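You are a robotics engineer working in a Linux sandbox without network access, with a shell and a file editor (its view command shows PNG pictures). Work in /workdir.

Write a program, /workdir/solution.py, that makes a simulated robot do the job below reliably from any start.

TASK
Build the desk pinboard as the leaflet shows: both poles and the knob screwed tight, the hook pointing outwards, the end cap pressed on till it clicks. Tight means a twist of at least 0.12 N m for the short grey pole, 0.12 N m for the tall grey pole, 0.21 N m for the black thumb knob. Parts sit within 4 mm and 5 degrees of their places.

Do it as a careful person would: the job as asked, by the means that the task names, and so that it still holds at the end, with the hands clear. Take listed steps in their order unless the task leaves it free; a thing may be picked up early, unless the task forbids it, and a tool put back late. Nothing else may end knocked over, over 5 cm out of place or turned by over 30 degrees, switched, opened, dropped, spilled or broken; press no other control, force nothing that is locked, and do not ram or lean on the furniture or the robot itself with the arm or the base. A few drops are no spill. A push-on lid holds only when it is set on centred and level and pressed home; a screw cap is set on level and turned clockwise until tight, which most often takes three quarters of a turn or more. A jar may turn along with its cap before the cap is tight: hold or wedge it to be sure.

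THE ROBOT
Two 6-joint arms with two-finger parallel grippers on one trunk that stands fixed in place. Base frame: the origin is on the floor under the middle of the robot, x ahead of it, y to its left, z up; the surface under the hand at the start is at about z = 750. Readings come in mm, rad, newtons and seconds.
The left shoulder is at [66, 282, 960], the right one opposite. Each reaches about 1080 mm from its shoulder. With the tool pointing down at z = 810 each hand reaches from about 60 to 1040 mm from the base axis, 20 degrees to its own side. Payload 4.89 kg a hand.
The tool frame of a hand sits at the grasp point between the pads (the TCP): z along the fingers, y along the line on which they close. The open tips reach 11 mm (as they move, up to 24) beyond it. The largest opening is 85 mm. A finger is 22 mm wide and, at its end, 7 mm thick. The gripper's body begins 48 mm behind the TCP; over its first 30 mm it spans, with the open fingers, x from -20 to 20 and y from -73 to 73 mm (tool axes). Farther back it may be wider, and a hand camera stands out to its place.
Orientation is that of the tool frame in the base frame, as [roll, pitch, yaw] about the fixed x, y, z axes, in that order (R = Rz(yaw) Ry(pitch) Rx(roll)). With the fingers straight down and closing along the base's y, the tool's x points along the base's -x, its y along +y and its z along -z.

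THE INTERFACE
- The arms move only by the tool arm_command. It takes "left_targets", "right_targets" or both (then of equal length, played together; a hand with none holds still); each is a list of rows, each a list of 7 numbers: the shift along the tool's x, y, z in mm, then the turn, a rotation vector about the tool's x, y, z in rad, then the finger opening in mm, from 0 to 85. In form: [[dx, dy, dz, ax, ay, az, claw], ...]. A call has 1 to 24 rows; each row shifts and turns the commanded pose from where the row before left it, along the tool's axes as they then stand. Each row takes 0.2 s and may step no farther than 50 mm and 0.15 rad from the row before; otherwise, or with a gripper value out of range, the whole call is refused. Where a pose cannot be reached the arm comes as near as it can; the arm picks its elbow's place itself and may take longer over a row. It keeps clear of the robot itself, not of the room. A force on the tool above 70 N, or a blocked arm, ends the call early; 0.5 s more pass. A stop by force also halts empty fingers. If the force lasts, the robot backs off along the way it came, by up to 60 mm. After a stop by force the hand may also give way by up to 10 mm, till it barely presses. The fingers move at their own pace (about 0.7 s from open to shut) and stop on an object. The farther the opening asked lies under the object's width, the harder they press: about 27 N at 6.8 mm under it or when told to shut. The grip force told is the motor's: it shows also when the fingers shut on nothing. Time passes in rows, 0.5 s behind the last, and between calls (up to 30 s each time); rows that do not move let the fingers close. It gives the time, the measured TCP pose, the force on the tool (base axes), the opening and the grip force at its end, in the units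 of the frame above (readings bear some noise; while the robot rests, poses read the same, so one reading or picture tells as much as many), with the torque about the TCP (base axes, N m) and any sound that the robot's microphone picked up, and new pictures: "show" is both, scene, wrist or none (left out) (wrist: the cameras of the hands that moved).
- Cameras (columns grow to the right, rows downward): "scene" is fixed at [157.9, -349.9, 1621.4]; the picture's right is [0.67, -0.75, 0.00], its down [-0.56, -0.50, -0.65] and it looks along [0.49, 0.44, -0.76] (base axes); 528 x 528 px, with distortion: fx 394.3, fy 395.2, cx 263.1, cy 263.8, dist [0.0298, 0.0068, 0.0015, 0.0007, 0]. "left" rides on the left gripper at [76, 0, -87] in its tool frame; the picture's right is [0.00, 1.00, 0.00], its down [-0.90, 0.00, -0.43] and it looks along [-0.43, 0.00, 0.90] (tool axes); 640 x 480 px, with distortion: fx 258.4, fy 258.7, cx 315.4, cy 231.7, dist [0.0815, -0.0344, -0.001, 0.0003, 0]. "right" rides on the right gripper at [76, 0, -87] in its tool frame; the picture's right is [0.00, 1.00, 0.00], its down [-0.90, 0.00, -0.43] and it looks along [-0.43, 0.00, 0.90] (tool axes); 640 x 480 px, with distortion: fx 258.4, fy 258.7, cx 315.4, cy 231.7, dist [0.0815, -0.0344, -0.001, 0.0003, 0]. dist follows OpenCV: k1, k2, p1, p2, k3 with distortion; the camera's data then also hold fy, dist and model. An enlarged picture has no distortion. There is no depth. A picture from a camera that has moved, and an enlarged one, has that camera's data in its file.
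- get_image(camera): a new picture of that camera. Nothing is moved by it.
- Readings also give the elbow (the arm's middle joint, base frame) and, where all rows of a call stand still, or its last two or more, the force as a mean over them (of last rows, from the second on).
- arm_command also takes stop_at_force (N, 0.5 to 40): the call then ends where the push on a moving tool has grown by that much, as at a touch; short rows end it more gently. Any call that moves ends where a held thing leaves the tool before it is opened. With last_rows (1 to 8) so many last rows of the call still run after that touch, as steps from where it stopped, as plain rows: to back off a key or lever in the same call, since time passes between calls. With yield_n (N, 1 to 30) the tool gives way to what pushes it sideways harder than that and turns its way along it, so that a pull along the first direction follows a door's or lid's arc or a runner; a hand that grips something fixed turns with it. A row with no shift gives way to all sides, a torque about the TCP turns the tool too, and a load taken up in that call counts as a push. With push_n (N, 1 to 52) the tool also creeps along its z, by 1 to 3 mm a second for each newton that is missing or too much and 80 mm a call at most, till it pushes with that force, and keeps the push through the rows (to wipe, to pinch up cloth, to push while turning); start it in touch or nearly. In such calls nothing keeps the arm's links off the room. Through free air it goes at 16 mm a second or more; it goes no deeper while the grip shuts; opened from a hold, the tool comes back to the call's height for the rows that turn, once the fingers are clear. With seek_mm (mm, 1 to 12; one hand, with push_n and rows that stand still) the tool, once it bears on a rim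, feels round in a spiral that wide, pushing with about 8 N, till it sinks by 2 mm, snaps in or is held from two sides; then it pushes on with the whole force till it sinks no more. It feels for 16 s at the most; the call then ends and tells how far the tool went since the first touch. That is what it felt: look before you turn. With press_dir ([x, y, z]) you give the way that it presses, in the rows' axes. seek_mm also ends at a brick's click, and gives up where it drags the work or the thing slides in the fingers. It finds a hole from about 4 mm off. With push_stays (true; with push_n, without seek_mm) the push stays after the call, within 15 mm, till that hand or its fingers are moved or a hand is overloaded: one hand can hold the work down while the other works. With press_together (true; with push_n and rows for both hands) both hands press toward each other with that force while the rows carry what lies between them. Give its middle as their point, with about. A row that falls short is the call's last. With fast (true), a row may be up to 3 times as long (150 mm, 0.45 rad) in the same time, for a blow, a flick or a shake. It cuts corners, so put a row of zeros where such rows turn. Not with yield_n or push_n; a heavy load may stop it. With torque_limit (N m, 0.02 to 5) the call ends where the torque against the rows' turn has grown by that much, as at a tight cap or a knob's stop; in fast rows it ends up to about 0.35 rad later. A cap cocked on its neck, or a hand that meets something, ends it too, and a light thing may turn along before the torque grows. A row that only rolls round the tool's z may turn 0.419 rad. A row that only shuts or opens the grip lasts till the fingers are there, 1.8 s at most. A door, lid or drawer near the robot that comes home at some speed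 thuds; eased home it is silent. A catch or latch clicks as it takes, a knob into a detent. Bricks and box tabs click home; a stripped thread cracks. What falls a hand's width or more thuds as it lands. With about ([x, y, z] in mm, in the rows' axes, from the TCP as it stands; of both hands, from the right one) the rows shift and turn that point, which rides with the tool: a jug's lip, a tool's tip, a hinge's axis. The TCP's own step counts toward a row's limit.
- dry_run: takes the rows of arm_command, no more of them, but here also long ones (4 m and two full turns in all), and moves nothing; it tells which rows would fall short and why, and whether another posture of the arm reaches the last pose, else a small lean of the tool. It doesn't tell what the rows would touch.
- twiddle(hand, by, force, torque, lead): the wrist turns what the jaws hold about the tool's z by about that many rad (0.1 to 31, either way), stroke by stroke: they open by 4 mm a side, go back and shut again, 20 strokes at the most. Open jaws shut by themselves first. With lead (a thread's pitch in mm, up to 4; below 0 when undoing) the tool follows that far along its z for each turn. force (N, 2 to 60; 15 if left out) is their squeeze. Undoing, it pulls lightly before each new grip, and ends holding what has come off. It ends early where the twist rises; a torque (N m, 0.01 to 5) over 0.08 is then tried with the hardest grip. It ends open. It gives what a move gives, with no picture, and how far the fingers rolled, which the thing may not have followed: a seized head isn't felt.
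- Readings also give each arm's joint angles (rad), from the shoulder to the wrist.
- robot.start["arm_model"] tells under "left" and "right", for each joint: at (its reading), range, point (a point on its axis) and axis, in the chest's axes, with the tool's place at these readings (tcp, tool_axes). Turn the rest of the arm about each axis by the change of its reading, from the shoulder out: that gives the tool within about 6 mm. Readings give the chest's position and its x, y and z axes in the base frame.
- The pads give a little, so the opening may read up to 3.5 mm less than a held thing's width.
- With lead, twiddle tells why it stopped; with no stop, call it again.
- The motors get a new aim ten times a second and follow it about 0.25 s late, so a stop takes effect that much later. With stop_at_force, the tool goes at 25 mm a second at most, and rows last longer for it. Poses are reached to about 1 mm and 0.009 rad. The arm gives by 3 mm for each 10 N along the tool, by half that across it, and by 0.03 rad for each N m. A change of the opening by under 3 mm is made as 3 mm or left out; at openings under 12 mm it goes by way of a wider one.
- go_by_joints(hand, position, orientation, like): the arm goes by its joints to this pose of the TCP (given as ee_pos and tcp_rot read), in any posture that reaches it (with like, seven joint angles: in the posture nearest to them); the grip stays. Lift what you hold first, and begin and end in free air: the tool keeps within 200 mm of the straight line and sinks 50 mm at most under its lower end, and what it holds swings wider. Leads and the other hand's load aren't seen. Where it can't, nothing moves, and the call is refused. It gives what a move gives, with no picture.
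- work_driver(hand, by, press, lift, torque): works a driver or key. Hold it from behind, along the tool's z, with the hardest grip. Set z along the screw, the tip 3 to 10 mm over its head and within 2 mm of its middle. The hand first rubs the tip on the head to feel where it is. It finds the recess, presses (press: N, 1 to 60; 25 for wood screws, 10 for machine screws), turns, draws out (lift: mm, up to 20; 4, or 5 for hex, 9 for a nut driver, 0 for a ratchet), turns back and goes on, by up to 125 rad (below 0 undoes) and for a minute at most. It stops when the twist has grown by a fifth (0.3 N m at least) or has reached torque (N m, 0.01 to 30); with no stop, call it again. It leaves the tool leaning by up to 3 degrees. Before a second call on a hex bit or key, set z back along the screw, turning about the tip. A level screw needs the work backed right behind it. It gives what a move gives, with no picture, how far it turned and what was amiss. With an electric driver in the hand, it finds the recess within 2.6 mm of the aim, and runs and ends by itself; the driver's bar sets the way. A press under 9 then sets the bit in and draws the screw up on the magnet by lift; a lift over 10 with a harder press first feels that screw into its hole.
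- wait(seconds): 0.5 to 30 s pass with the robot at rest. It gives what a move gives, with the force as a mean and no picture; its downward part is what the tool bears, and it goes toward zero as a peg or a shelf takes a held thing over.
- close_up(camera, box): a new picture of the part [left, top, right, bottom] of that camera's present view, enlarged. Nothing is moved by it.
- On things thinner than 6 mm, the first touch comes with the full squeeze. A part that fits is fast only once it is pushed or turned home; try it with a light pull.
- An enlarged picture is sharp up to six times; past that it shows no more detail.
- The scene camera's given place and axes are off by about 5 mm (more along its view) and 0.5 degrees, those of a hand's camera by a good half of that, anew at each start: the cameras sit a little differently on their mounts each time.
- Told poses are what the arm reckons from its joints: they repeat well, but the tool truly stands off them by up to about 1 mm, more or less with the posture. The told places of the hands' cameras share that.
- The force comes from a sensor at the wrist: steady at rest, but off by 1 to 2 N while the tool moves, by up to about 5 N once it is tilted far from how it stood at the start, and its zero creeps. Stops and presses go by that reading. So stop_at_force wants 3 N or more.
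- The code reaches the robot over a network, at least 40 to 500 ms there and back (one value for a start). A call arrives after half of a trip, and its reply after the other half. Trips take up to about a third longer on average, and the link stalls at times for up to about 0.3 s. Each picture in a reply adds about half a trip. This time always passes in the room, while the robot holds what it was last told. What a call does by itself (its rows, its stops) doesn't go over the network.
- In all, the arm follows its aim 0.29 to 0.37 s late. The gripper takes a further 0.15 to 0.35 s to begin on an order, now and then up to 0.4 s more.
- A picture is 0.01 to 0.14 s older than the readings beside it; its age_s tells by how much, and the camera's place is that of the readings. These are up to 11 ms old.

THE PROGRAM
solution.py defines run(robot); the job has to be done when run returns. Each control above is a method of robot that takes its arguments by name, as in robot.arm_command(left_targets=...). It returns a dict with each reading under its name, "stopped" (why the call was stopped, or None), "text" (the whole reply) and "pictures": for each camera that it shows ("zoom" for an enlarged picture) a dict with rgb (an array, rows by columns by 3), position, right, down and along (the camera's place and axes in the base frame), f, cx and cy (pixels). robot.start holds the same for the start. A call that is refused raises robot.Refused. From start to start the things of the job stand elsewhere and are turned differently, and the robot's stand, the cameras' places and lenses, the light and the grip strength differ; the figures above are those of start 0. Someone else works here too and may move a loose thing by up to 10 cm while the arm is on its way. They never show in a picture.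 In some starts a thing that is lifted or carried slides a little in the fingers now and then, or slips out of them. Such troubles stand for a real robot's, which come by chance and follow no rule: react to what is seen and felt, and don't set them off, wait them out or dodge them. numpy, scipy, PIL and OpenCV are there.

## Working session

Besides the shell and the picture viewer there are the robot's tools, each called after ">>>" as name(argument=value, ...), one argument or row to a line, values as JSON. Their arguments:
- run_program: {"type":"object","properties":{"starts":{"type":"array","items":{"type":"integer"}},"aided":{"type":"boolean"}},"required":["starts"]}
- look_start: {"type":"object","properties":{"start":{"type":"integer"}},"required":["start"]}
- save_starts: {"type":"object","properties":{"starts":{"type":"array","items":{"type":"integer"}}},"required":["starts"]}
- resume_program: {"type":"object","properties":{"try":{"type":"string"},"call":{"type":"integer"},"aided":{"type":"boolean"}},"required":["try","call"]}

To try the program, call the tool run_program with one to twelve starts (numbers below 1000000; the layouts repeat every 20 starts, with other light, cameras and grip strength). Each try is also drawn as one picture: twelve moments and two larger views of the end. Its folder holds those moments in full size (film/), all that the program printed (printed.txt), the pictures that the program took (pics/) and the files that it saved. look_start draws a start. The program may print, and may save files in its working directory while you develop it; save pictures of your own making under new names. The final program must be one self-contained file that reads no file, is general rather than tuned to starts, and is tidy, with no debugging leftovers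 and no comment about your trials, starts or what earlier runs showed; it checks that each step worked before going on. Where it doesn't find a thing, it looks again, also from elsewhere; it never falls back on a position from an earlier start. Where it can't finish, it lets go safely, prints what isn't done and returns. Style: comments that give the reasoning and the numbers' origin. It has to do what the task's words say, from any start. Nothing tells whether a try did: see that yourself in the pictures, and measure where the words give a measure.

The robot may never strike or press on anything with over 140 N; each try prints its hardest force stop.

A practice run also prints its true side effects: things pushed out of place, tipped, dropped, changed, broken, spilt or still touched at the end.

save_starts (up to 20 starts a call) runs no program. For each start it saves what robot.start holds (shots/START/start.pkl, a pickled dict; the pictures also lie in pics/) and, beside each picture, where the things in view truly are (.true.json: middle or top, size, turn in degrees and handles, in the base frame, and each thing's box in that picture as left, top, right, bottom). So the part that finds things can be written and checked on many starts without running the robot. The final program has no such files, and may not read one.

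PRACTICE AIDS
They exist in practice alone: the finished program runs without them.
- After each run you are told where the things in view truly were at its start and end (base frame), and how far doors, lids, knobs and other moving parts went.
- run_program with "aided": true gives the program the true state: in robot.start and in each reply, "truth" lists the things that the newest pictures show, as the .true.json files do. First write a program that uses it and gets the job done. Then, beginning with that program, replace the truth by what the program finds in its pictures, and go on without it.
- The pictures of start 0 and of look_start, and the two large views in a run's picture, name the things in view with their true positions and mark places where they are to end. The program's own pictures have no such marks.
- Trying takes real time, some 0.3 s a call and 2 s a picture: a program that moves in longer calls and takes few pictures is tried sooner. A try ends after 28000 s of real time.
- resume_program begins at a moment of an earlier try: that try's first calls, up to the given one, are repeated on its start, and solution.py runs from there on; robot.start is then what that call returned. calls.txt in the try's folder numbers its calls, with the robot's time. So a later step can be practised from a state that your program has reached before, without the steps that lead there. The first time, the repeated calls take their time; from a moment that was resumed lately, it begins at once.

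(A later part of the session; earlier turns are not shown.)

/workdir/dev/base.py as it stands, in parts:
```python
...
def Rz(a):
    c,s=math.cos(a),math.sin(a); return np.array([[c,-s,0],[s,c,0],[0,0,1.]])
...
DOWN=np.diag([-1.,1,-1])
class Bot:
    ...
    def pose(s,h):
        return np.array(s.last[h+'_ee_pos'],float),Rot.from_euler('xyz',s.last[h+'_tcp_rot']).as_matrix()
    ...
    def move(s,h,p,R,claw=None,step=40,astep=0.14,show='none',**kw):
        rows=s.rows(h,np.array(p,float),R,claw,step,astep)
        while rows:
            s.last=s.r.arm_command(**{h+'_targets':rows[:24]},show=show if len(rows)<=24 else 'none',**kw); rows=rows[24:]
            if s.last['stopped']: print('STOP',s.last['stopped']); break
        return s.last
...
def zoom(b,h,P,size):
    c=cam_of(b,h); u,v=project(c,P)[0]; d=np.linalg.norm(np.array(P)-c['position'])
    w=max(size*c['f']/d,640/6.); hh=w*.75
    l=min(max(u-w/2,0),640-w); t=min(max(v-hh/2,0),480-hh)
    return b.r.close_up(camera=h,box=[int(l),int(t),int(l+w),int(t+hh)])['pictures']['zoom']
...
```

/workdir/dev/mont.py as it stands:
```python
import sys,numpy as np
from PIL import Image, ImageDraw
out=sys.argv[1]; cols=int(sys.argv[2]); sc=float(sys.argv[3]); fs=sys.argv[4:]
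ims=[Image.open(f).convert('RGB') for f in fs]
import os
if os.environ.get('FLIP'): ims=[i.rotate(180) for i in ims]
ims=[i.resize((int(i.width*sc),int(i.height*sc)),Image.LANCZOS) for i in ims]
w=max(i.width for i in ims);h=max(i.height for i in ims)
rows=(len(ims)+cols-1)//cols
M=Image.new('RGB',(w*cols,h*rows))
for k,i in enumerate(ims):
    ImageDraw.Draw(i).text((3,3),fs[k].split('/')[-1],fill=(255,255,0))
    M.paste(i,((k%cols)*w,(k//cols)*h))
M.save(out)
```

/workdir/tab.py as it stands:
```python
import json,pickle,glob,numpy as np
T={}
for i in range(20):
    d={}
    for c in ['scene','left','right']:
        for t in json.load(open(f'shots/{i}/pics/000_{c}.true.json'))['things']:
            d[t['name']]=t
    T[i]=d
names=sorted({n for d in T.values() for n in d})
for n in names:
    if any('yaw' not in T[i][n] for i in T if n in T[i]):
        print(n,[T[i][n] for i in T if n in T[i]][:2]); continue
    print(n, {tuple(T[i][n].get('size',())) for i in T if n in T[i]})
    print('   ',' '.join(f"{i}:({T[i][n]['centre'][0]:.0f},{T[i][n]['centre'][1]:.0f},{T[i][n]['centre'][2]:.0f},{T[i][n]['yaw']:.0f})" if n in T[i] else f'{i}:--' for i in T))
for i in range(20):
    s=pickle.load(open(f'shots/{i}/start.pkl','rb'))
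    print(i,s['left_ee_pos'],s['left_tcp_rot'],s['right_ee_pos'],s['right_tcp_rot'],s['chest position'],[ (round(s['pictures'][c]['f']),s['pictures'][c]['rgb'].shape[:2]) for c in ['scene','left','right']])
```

View /workdir/pics/a.png

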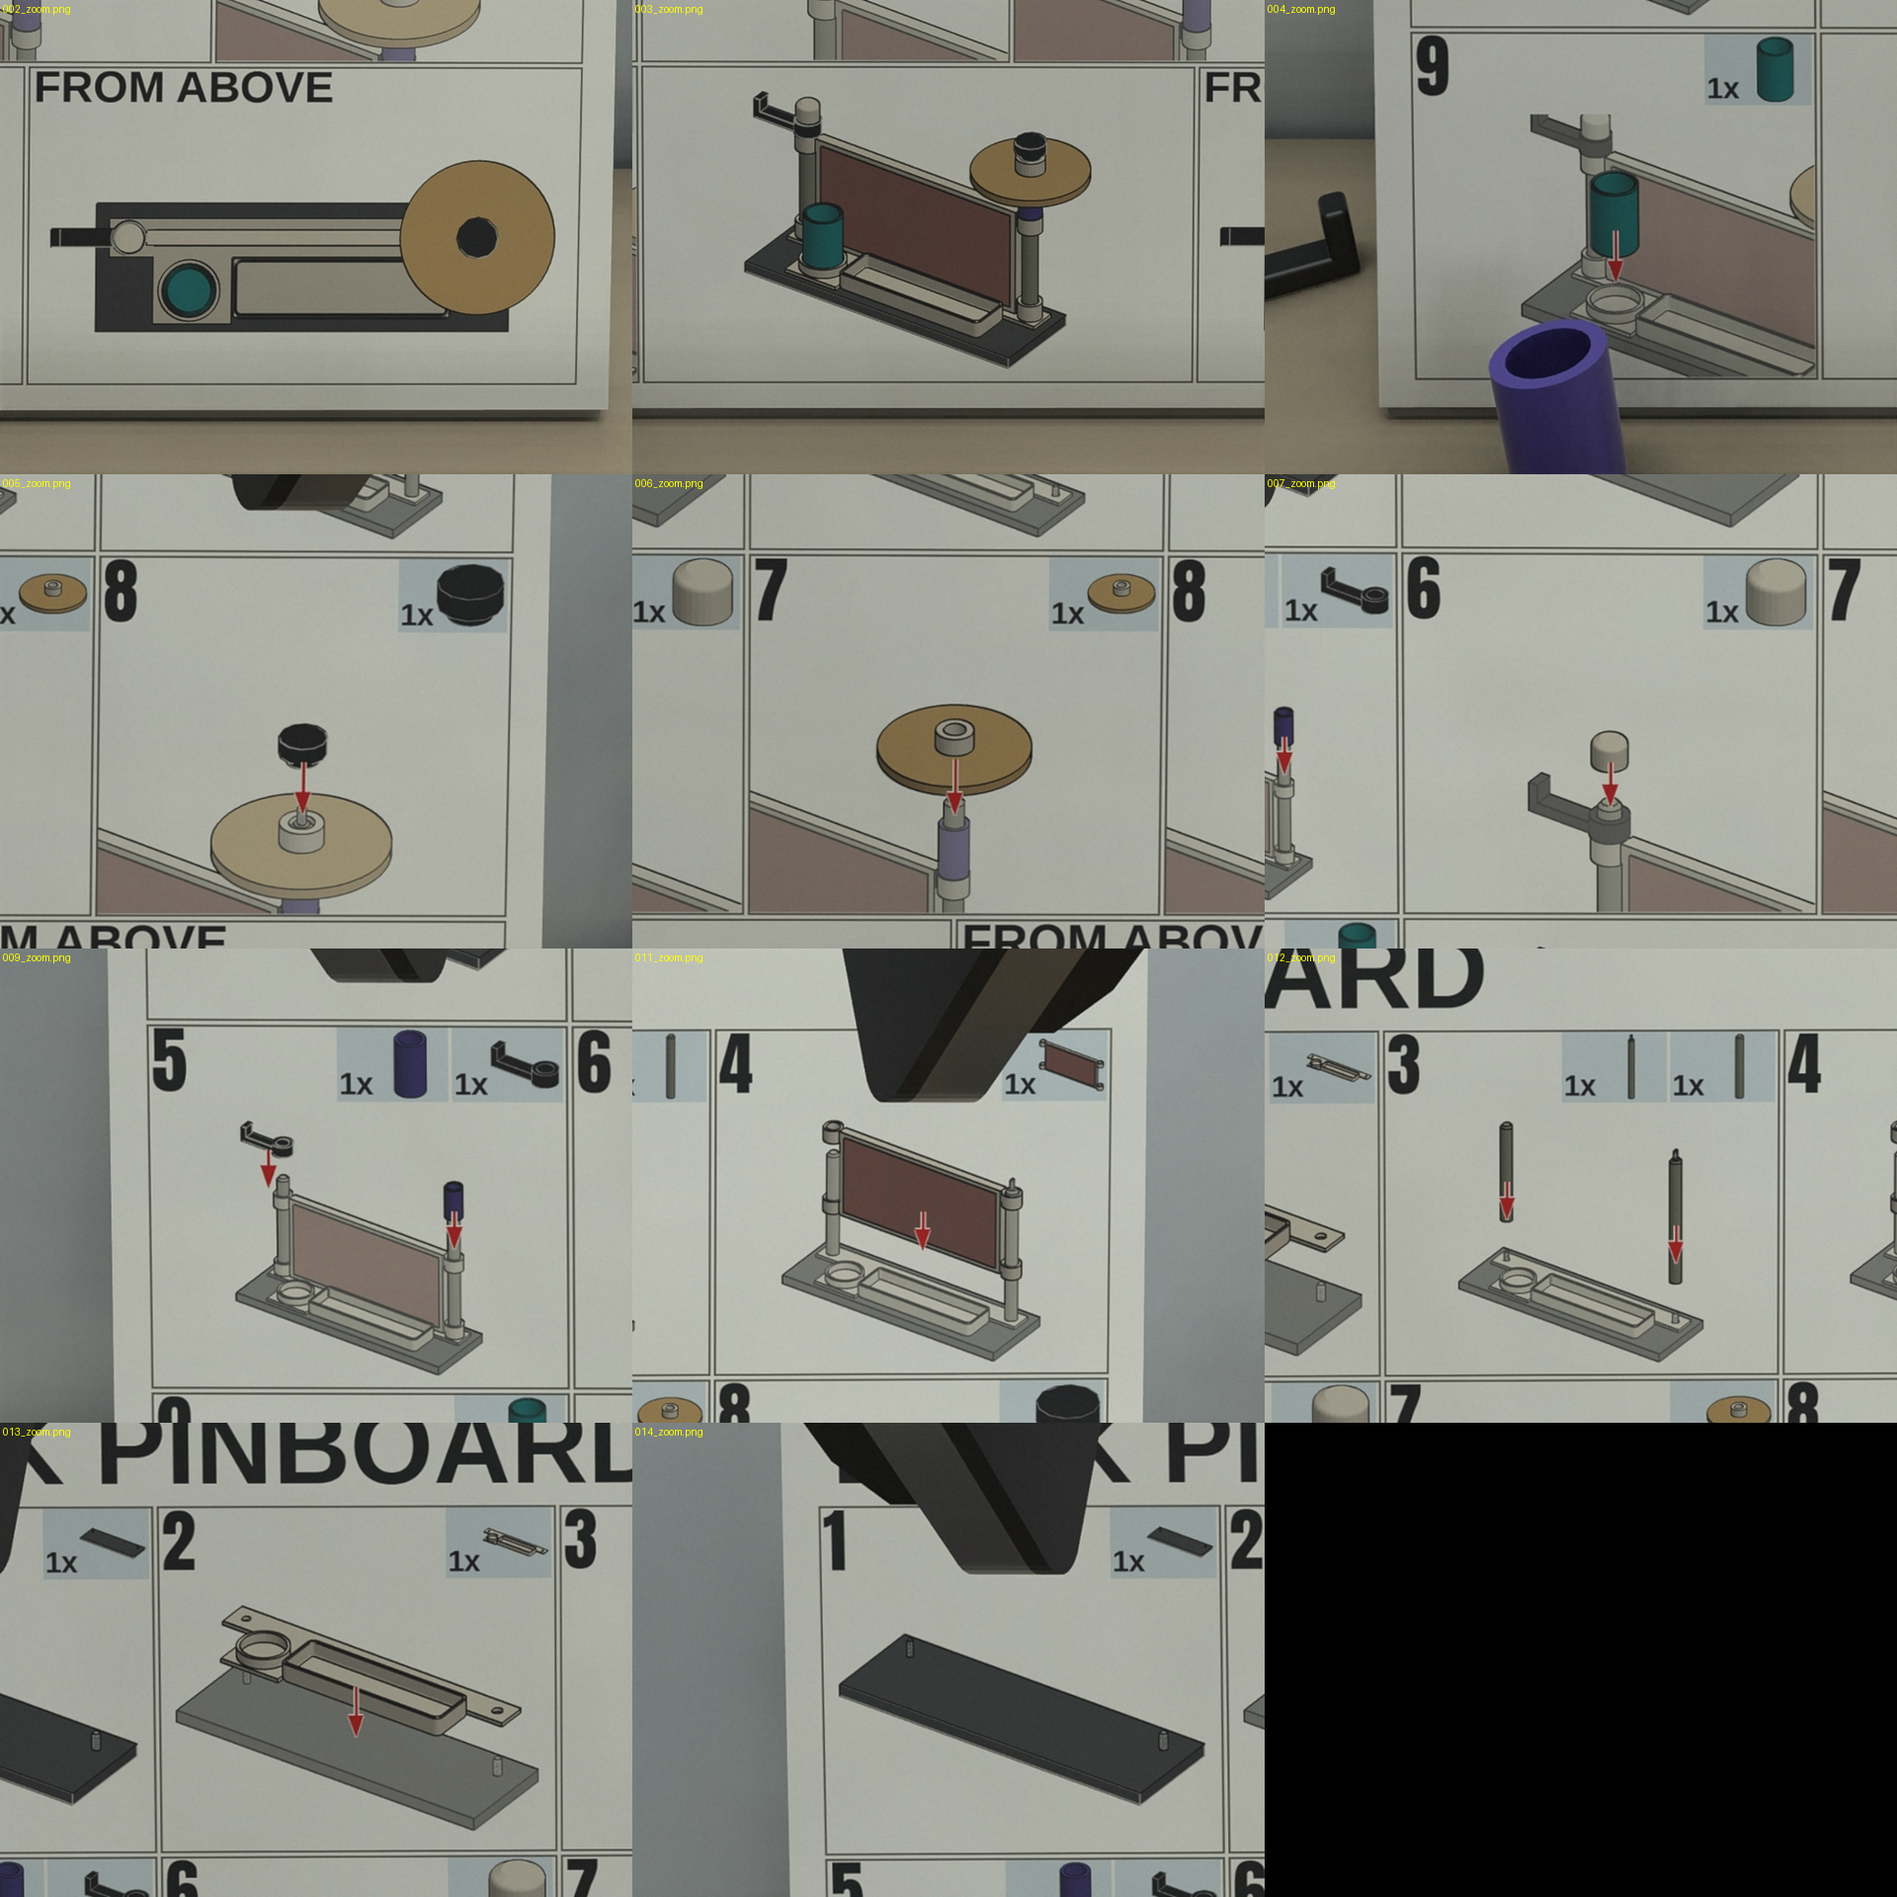

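```bash
cd /workdir/runs/004_start12/pics; FLIP=1 python3 ../../../dev/mont.py ../../../pics/a.png 3 1 018_zoom.png 021_zoom.png 023_zoom.png 026_zoom.png 029_zoom.png 031_zoom.png 032_zoom.png 036_zoom.png 037_zoom.png 038_zoom.png 057_zoom.png 083_zoom.png;  FLIP=1 python3 ../../../dev/mont.py ../../../pics/b.png 3 1 043_zoom.png 044_zoom.png 045_zoom.png 048_zoom.png 050_zoom.png 051_zoom.png 053_left.png 054_zoom.png 055_zoom.png;  FLIP=1 python3 ../../../dev/mont.py ../../../pics/c.png 3 1 059_zoom.png 062_zoom.png 064_zoom.png 067_zoom.png 069_left.png 075_left.png 070_zoom.png 071_zoom.png 073_zoom.png 076_zoom.png 077_zoom.png 079_zoom.png
```

```text
(no output)
```

View /workdir/pics/a.png

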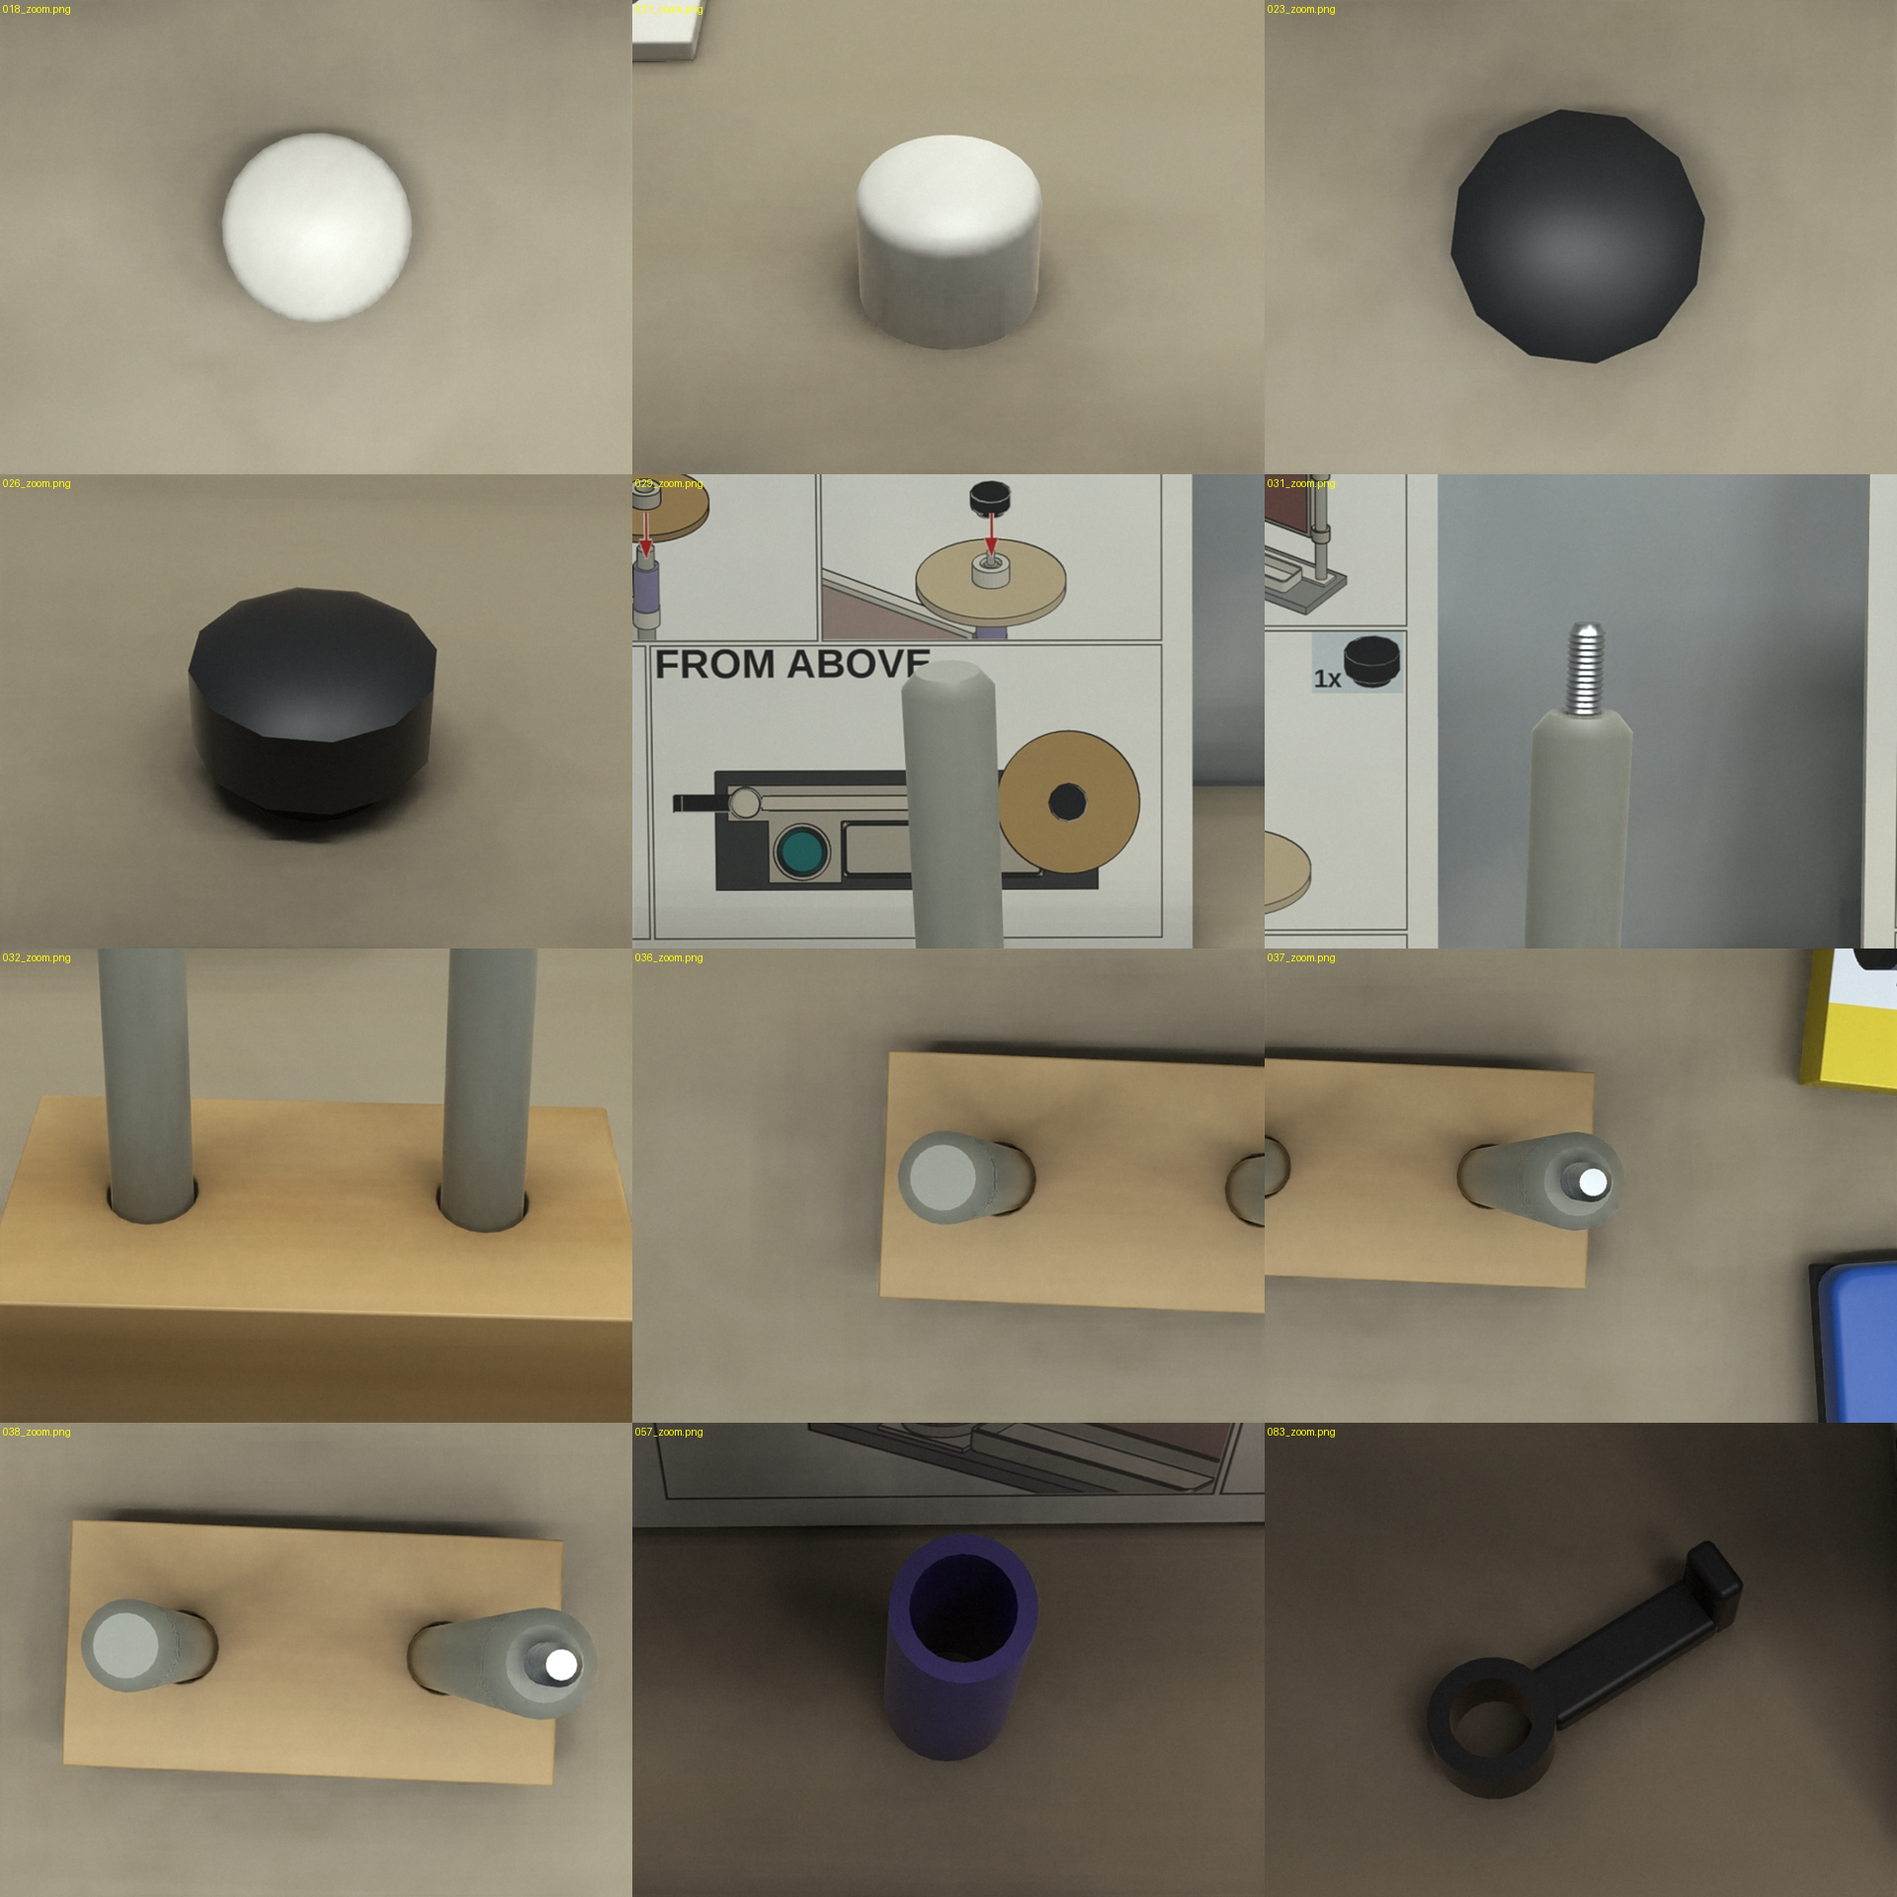

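View /workdir/pics/b.png

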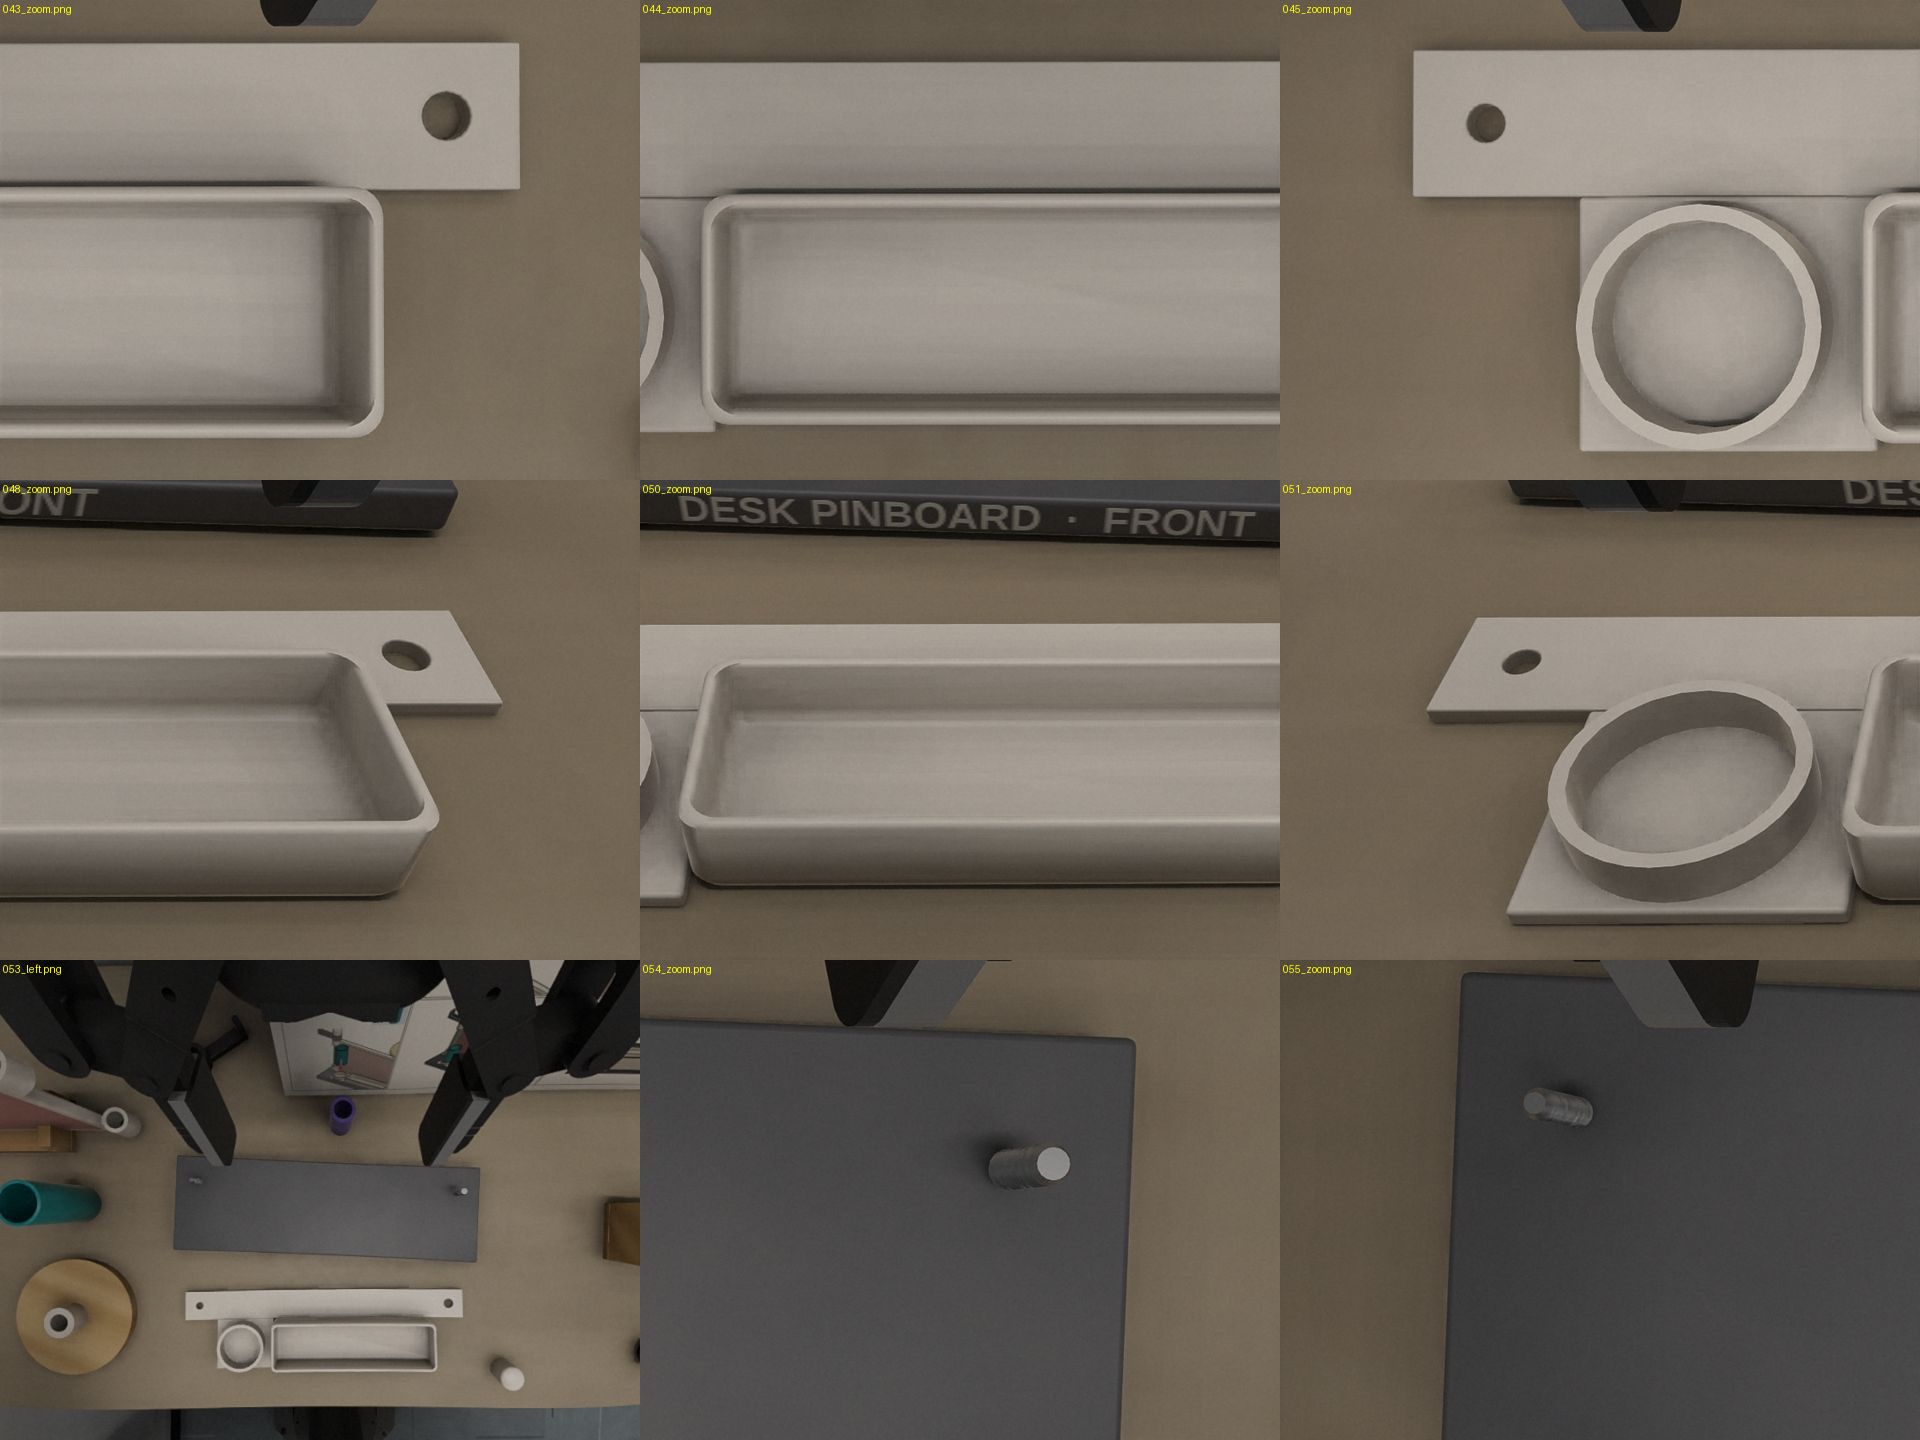

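View /workdir/pics/c.png

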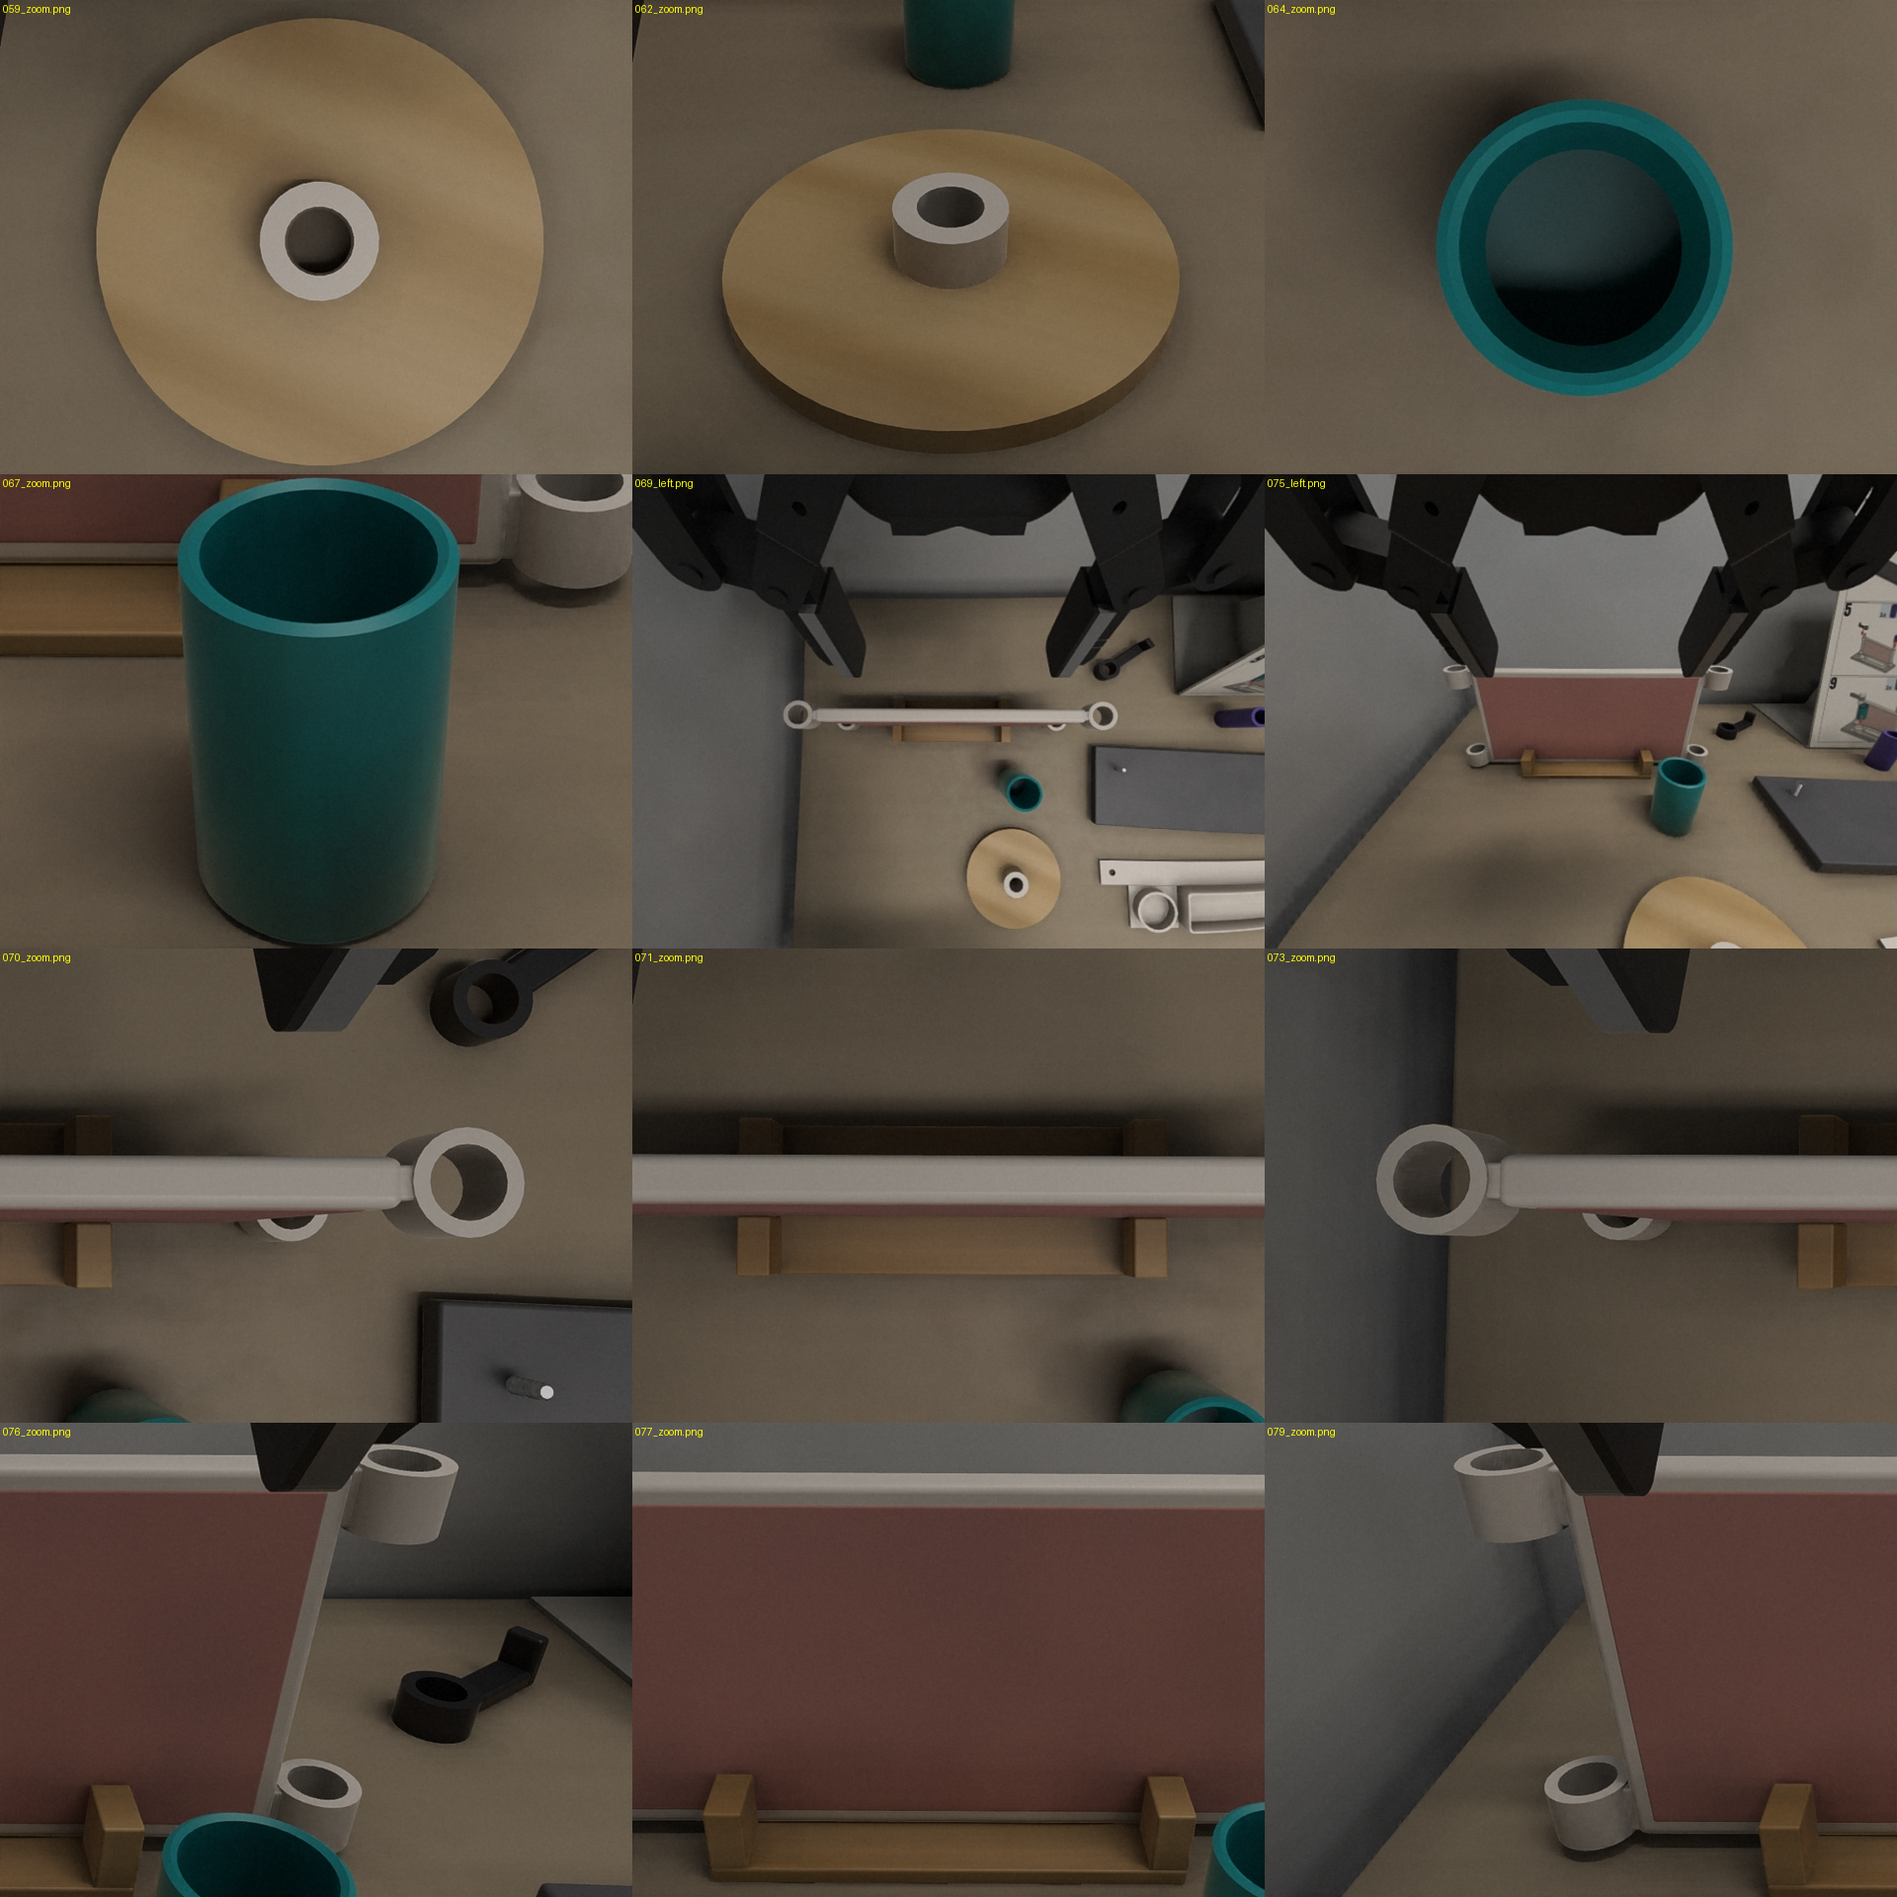

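```bash
cd /workdir
cat dev/base.py > solution.py; cat >> solution.py <<'E'
import pickle
def run(robot):
    b=Bot(robot)
    T={t['name']:t for t in robot.start['truth']}
    D={'survey':[],'cal':{'left':[],'right':[]}}
    def keep(r,name):
        for t in r.get('truth',[]): T[t['name']]=t
        return r['pictures'][name]
    for h,ys in (('left',(380,200)),('right',(-250,-60))):
        for x,y in zip((600,760),ys):
            b.move(h,[x,y,1200],DOWN)
            D['survey'].append((h,keep(robot.close_up(camera=h,box=[100,0,540,330]),'zoom')))
        if h=='left': b.move(h,[450,420,1200],DOWN)
    b.move('right',[450,-420,1200],DOWN)
    L=np.array(T['pen ledge']['centre'])
    for h in ('left','right'):
        for yaw,dy in ((0,0),(-85,0),(85,0),(0,-100 if h=='right' else 100)):
            b.move(h,[L[0],L[1]+dy,1060],Rz(math.radians(yaw))@DOWN,astep=.14)
            z=zoom(b,h,L,480)
            D['cal'][h].append((z,b.pose(h)))
        p=b.pose(h)[0]
        tgt=np.array([L[0],L[1],1060.])
        for k in range(4):
            r=b.move(h,tgt,DOWN); print(h,np.round(b.pose(h)[0]-tgt,2),r[h+'_tcp_rot'])
        b.move(h,[450,420 if h=='left' else -420,1200],DOWN)
    D['truth']=T
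    pickle.dump(D,open('data.pkl','wb'))
E
```

```text
(no output)
```

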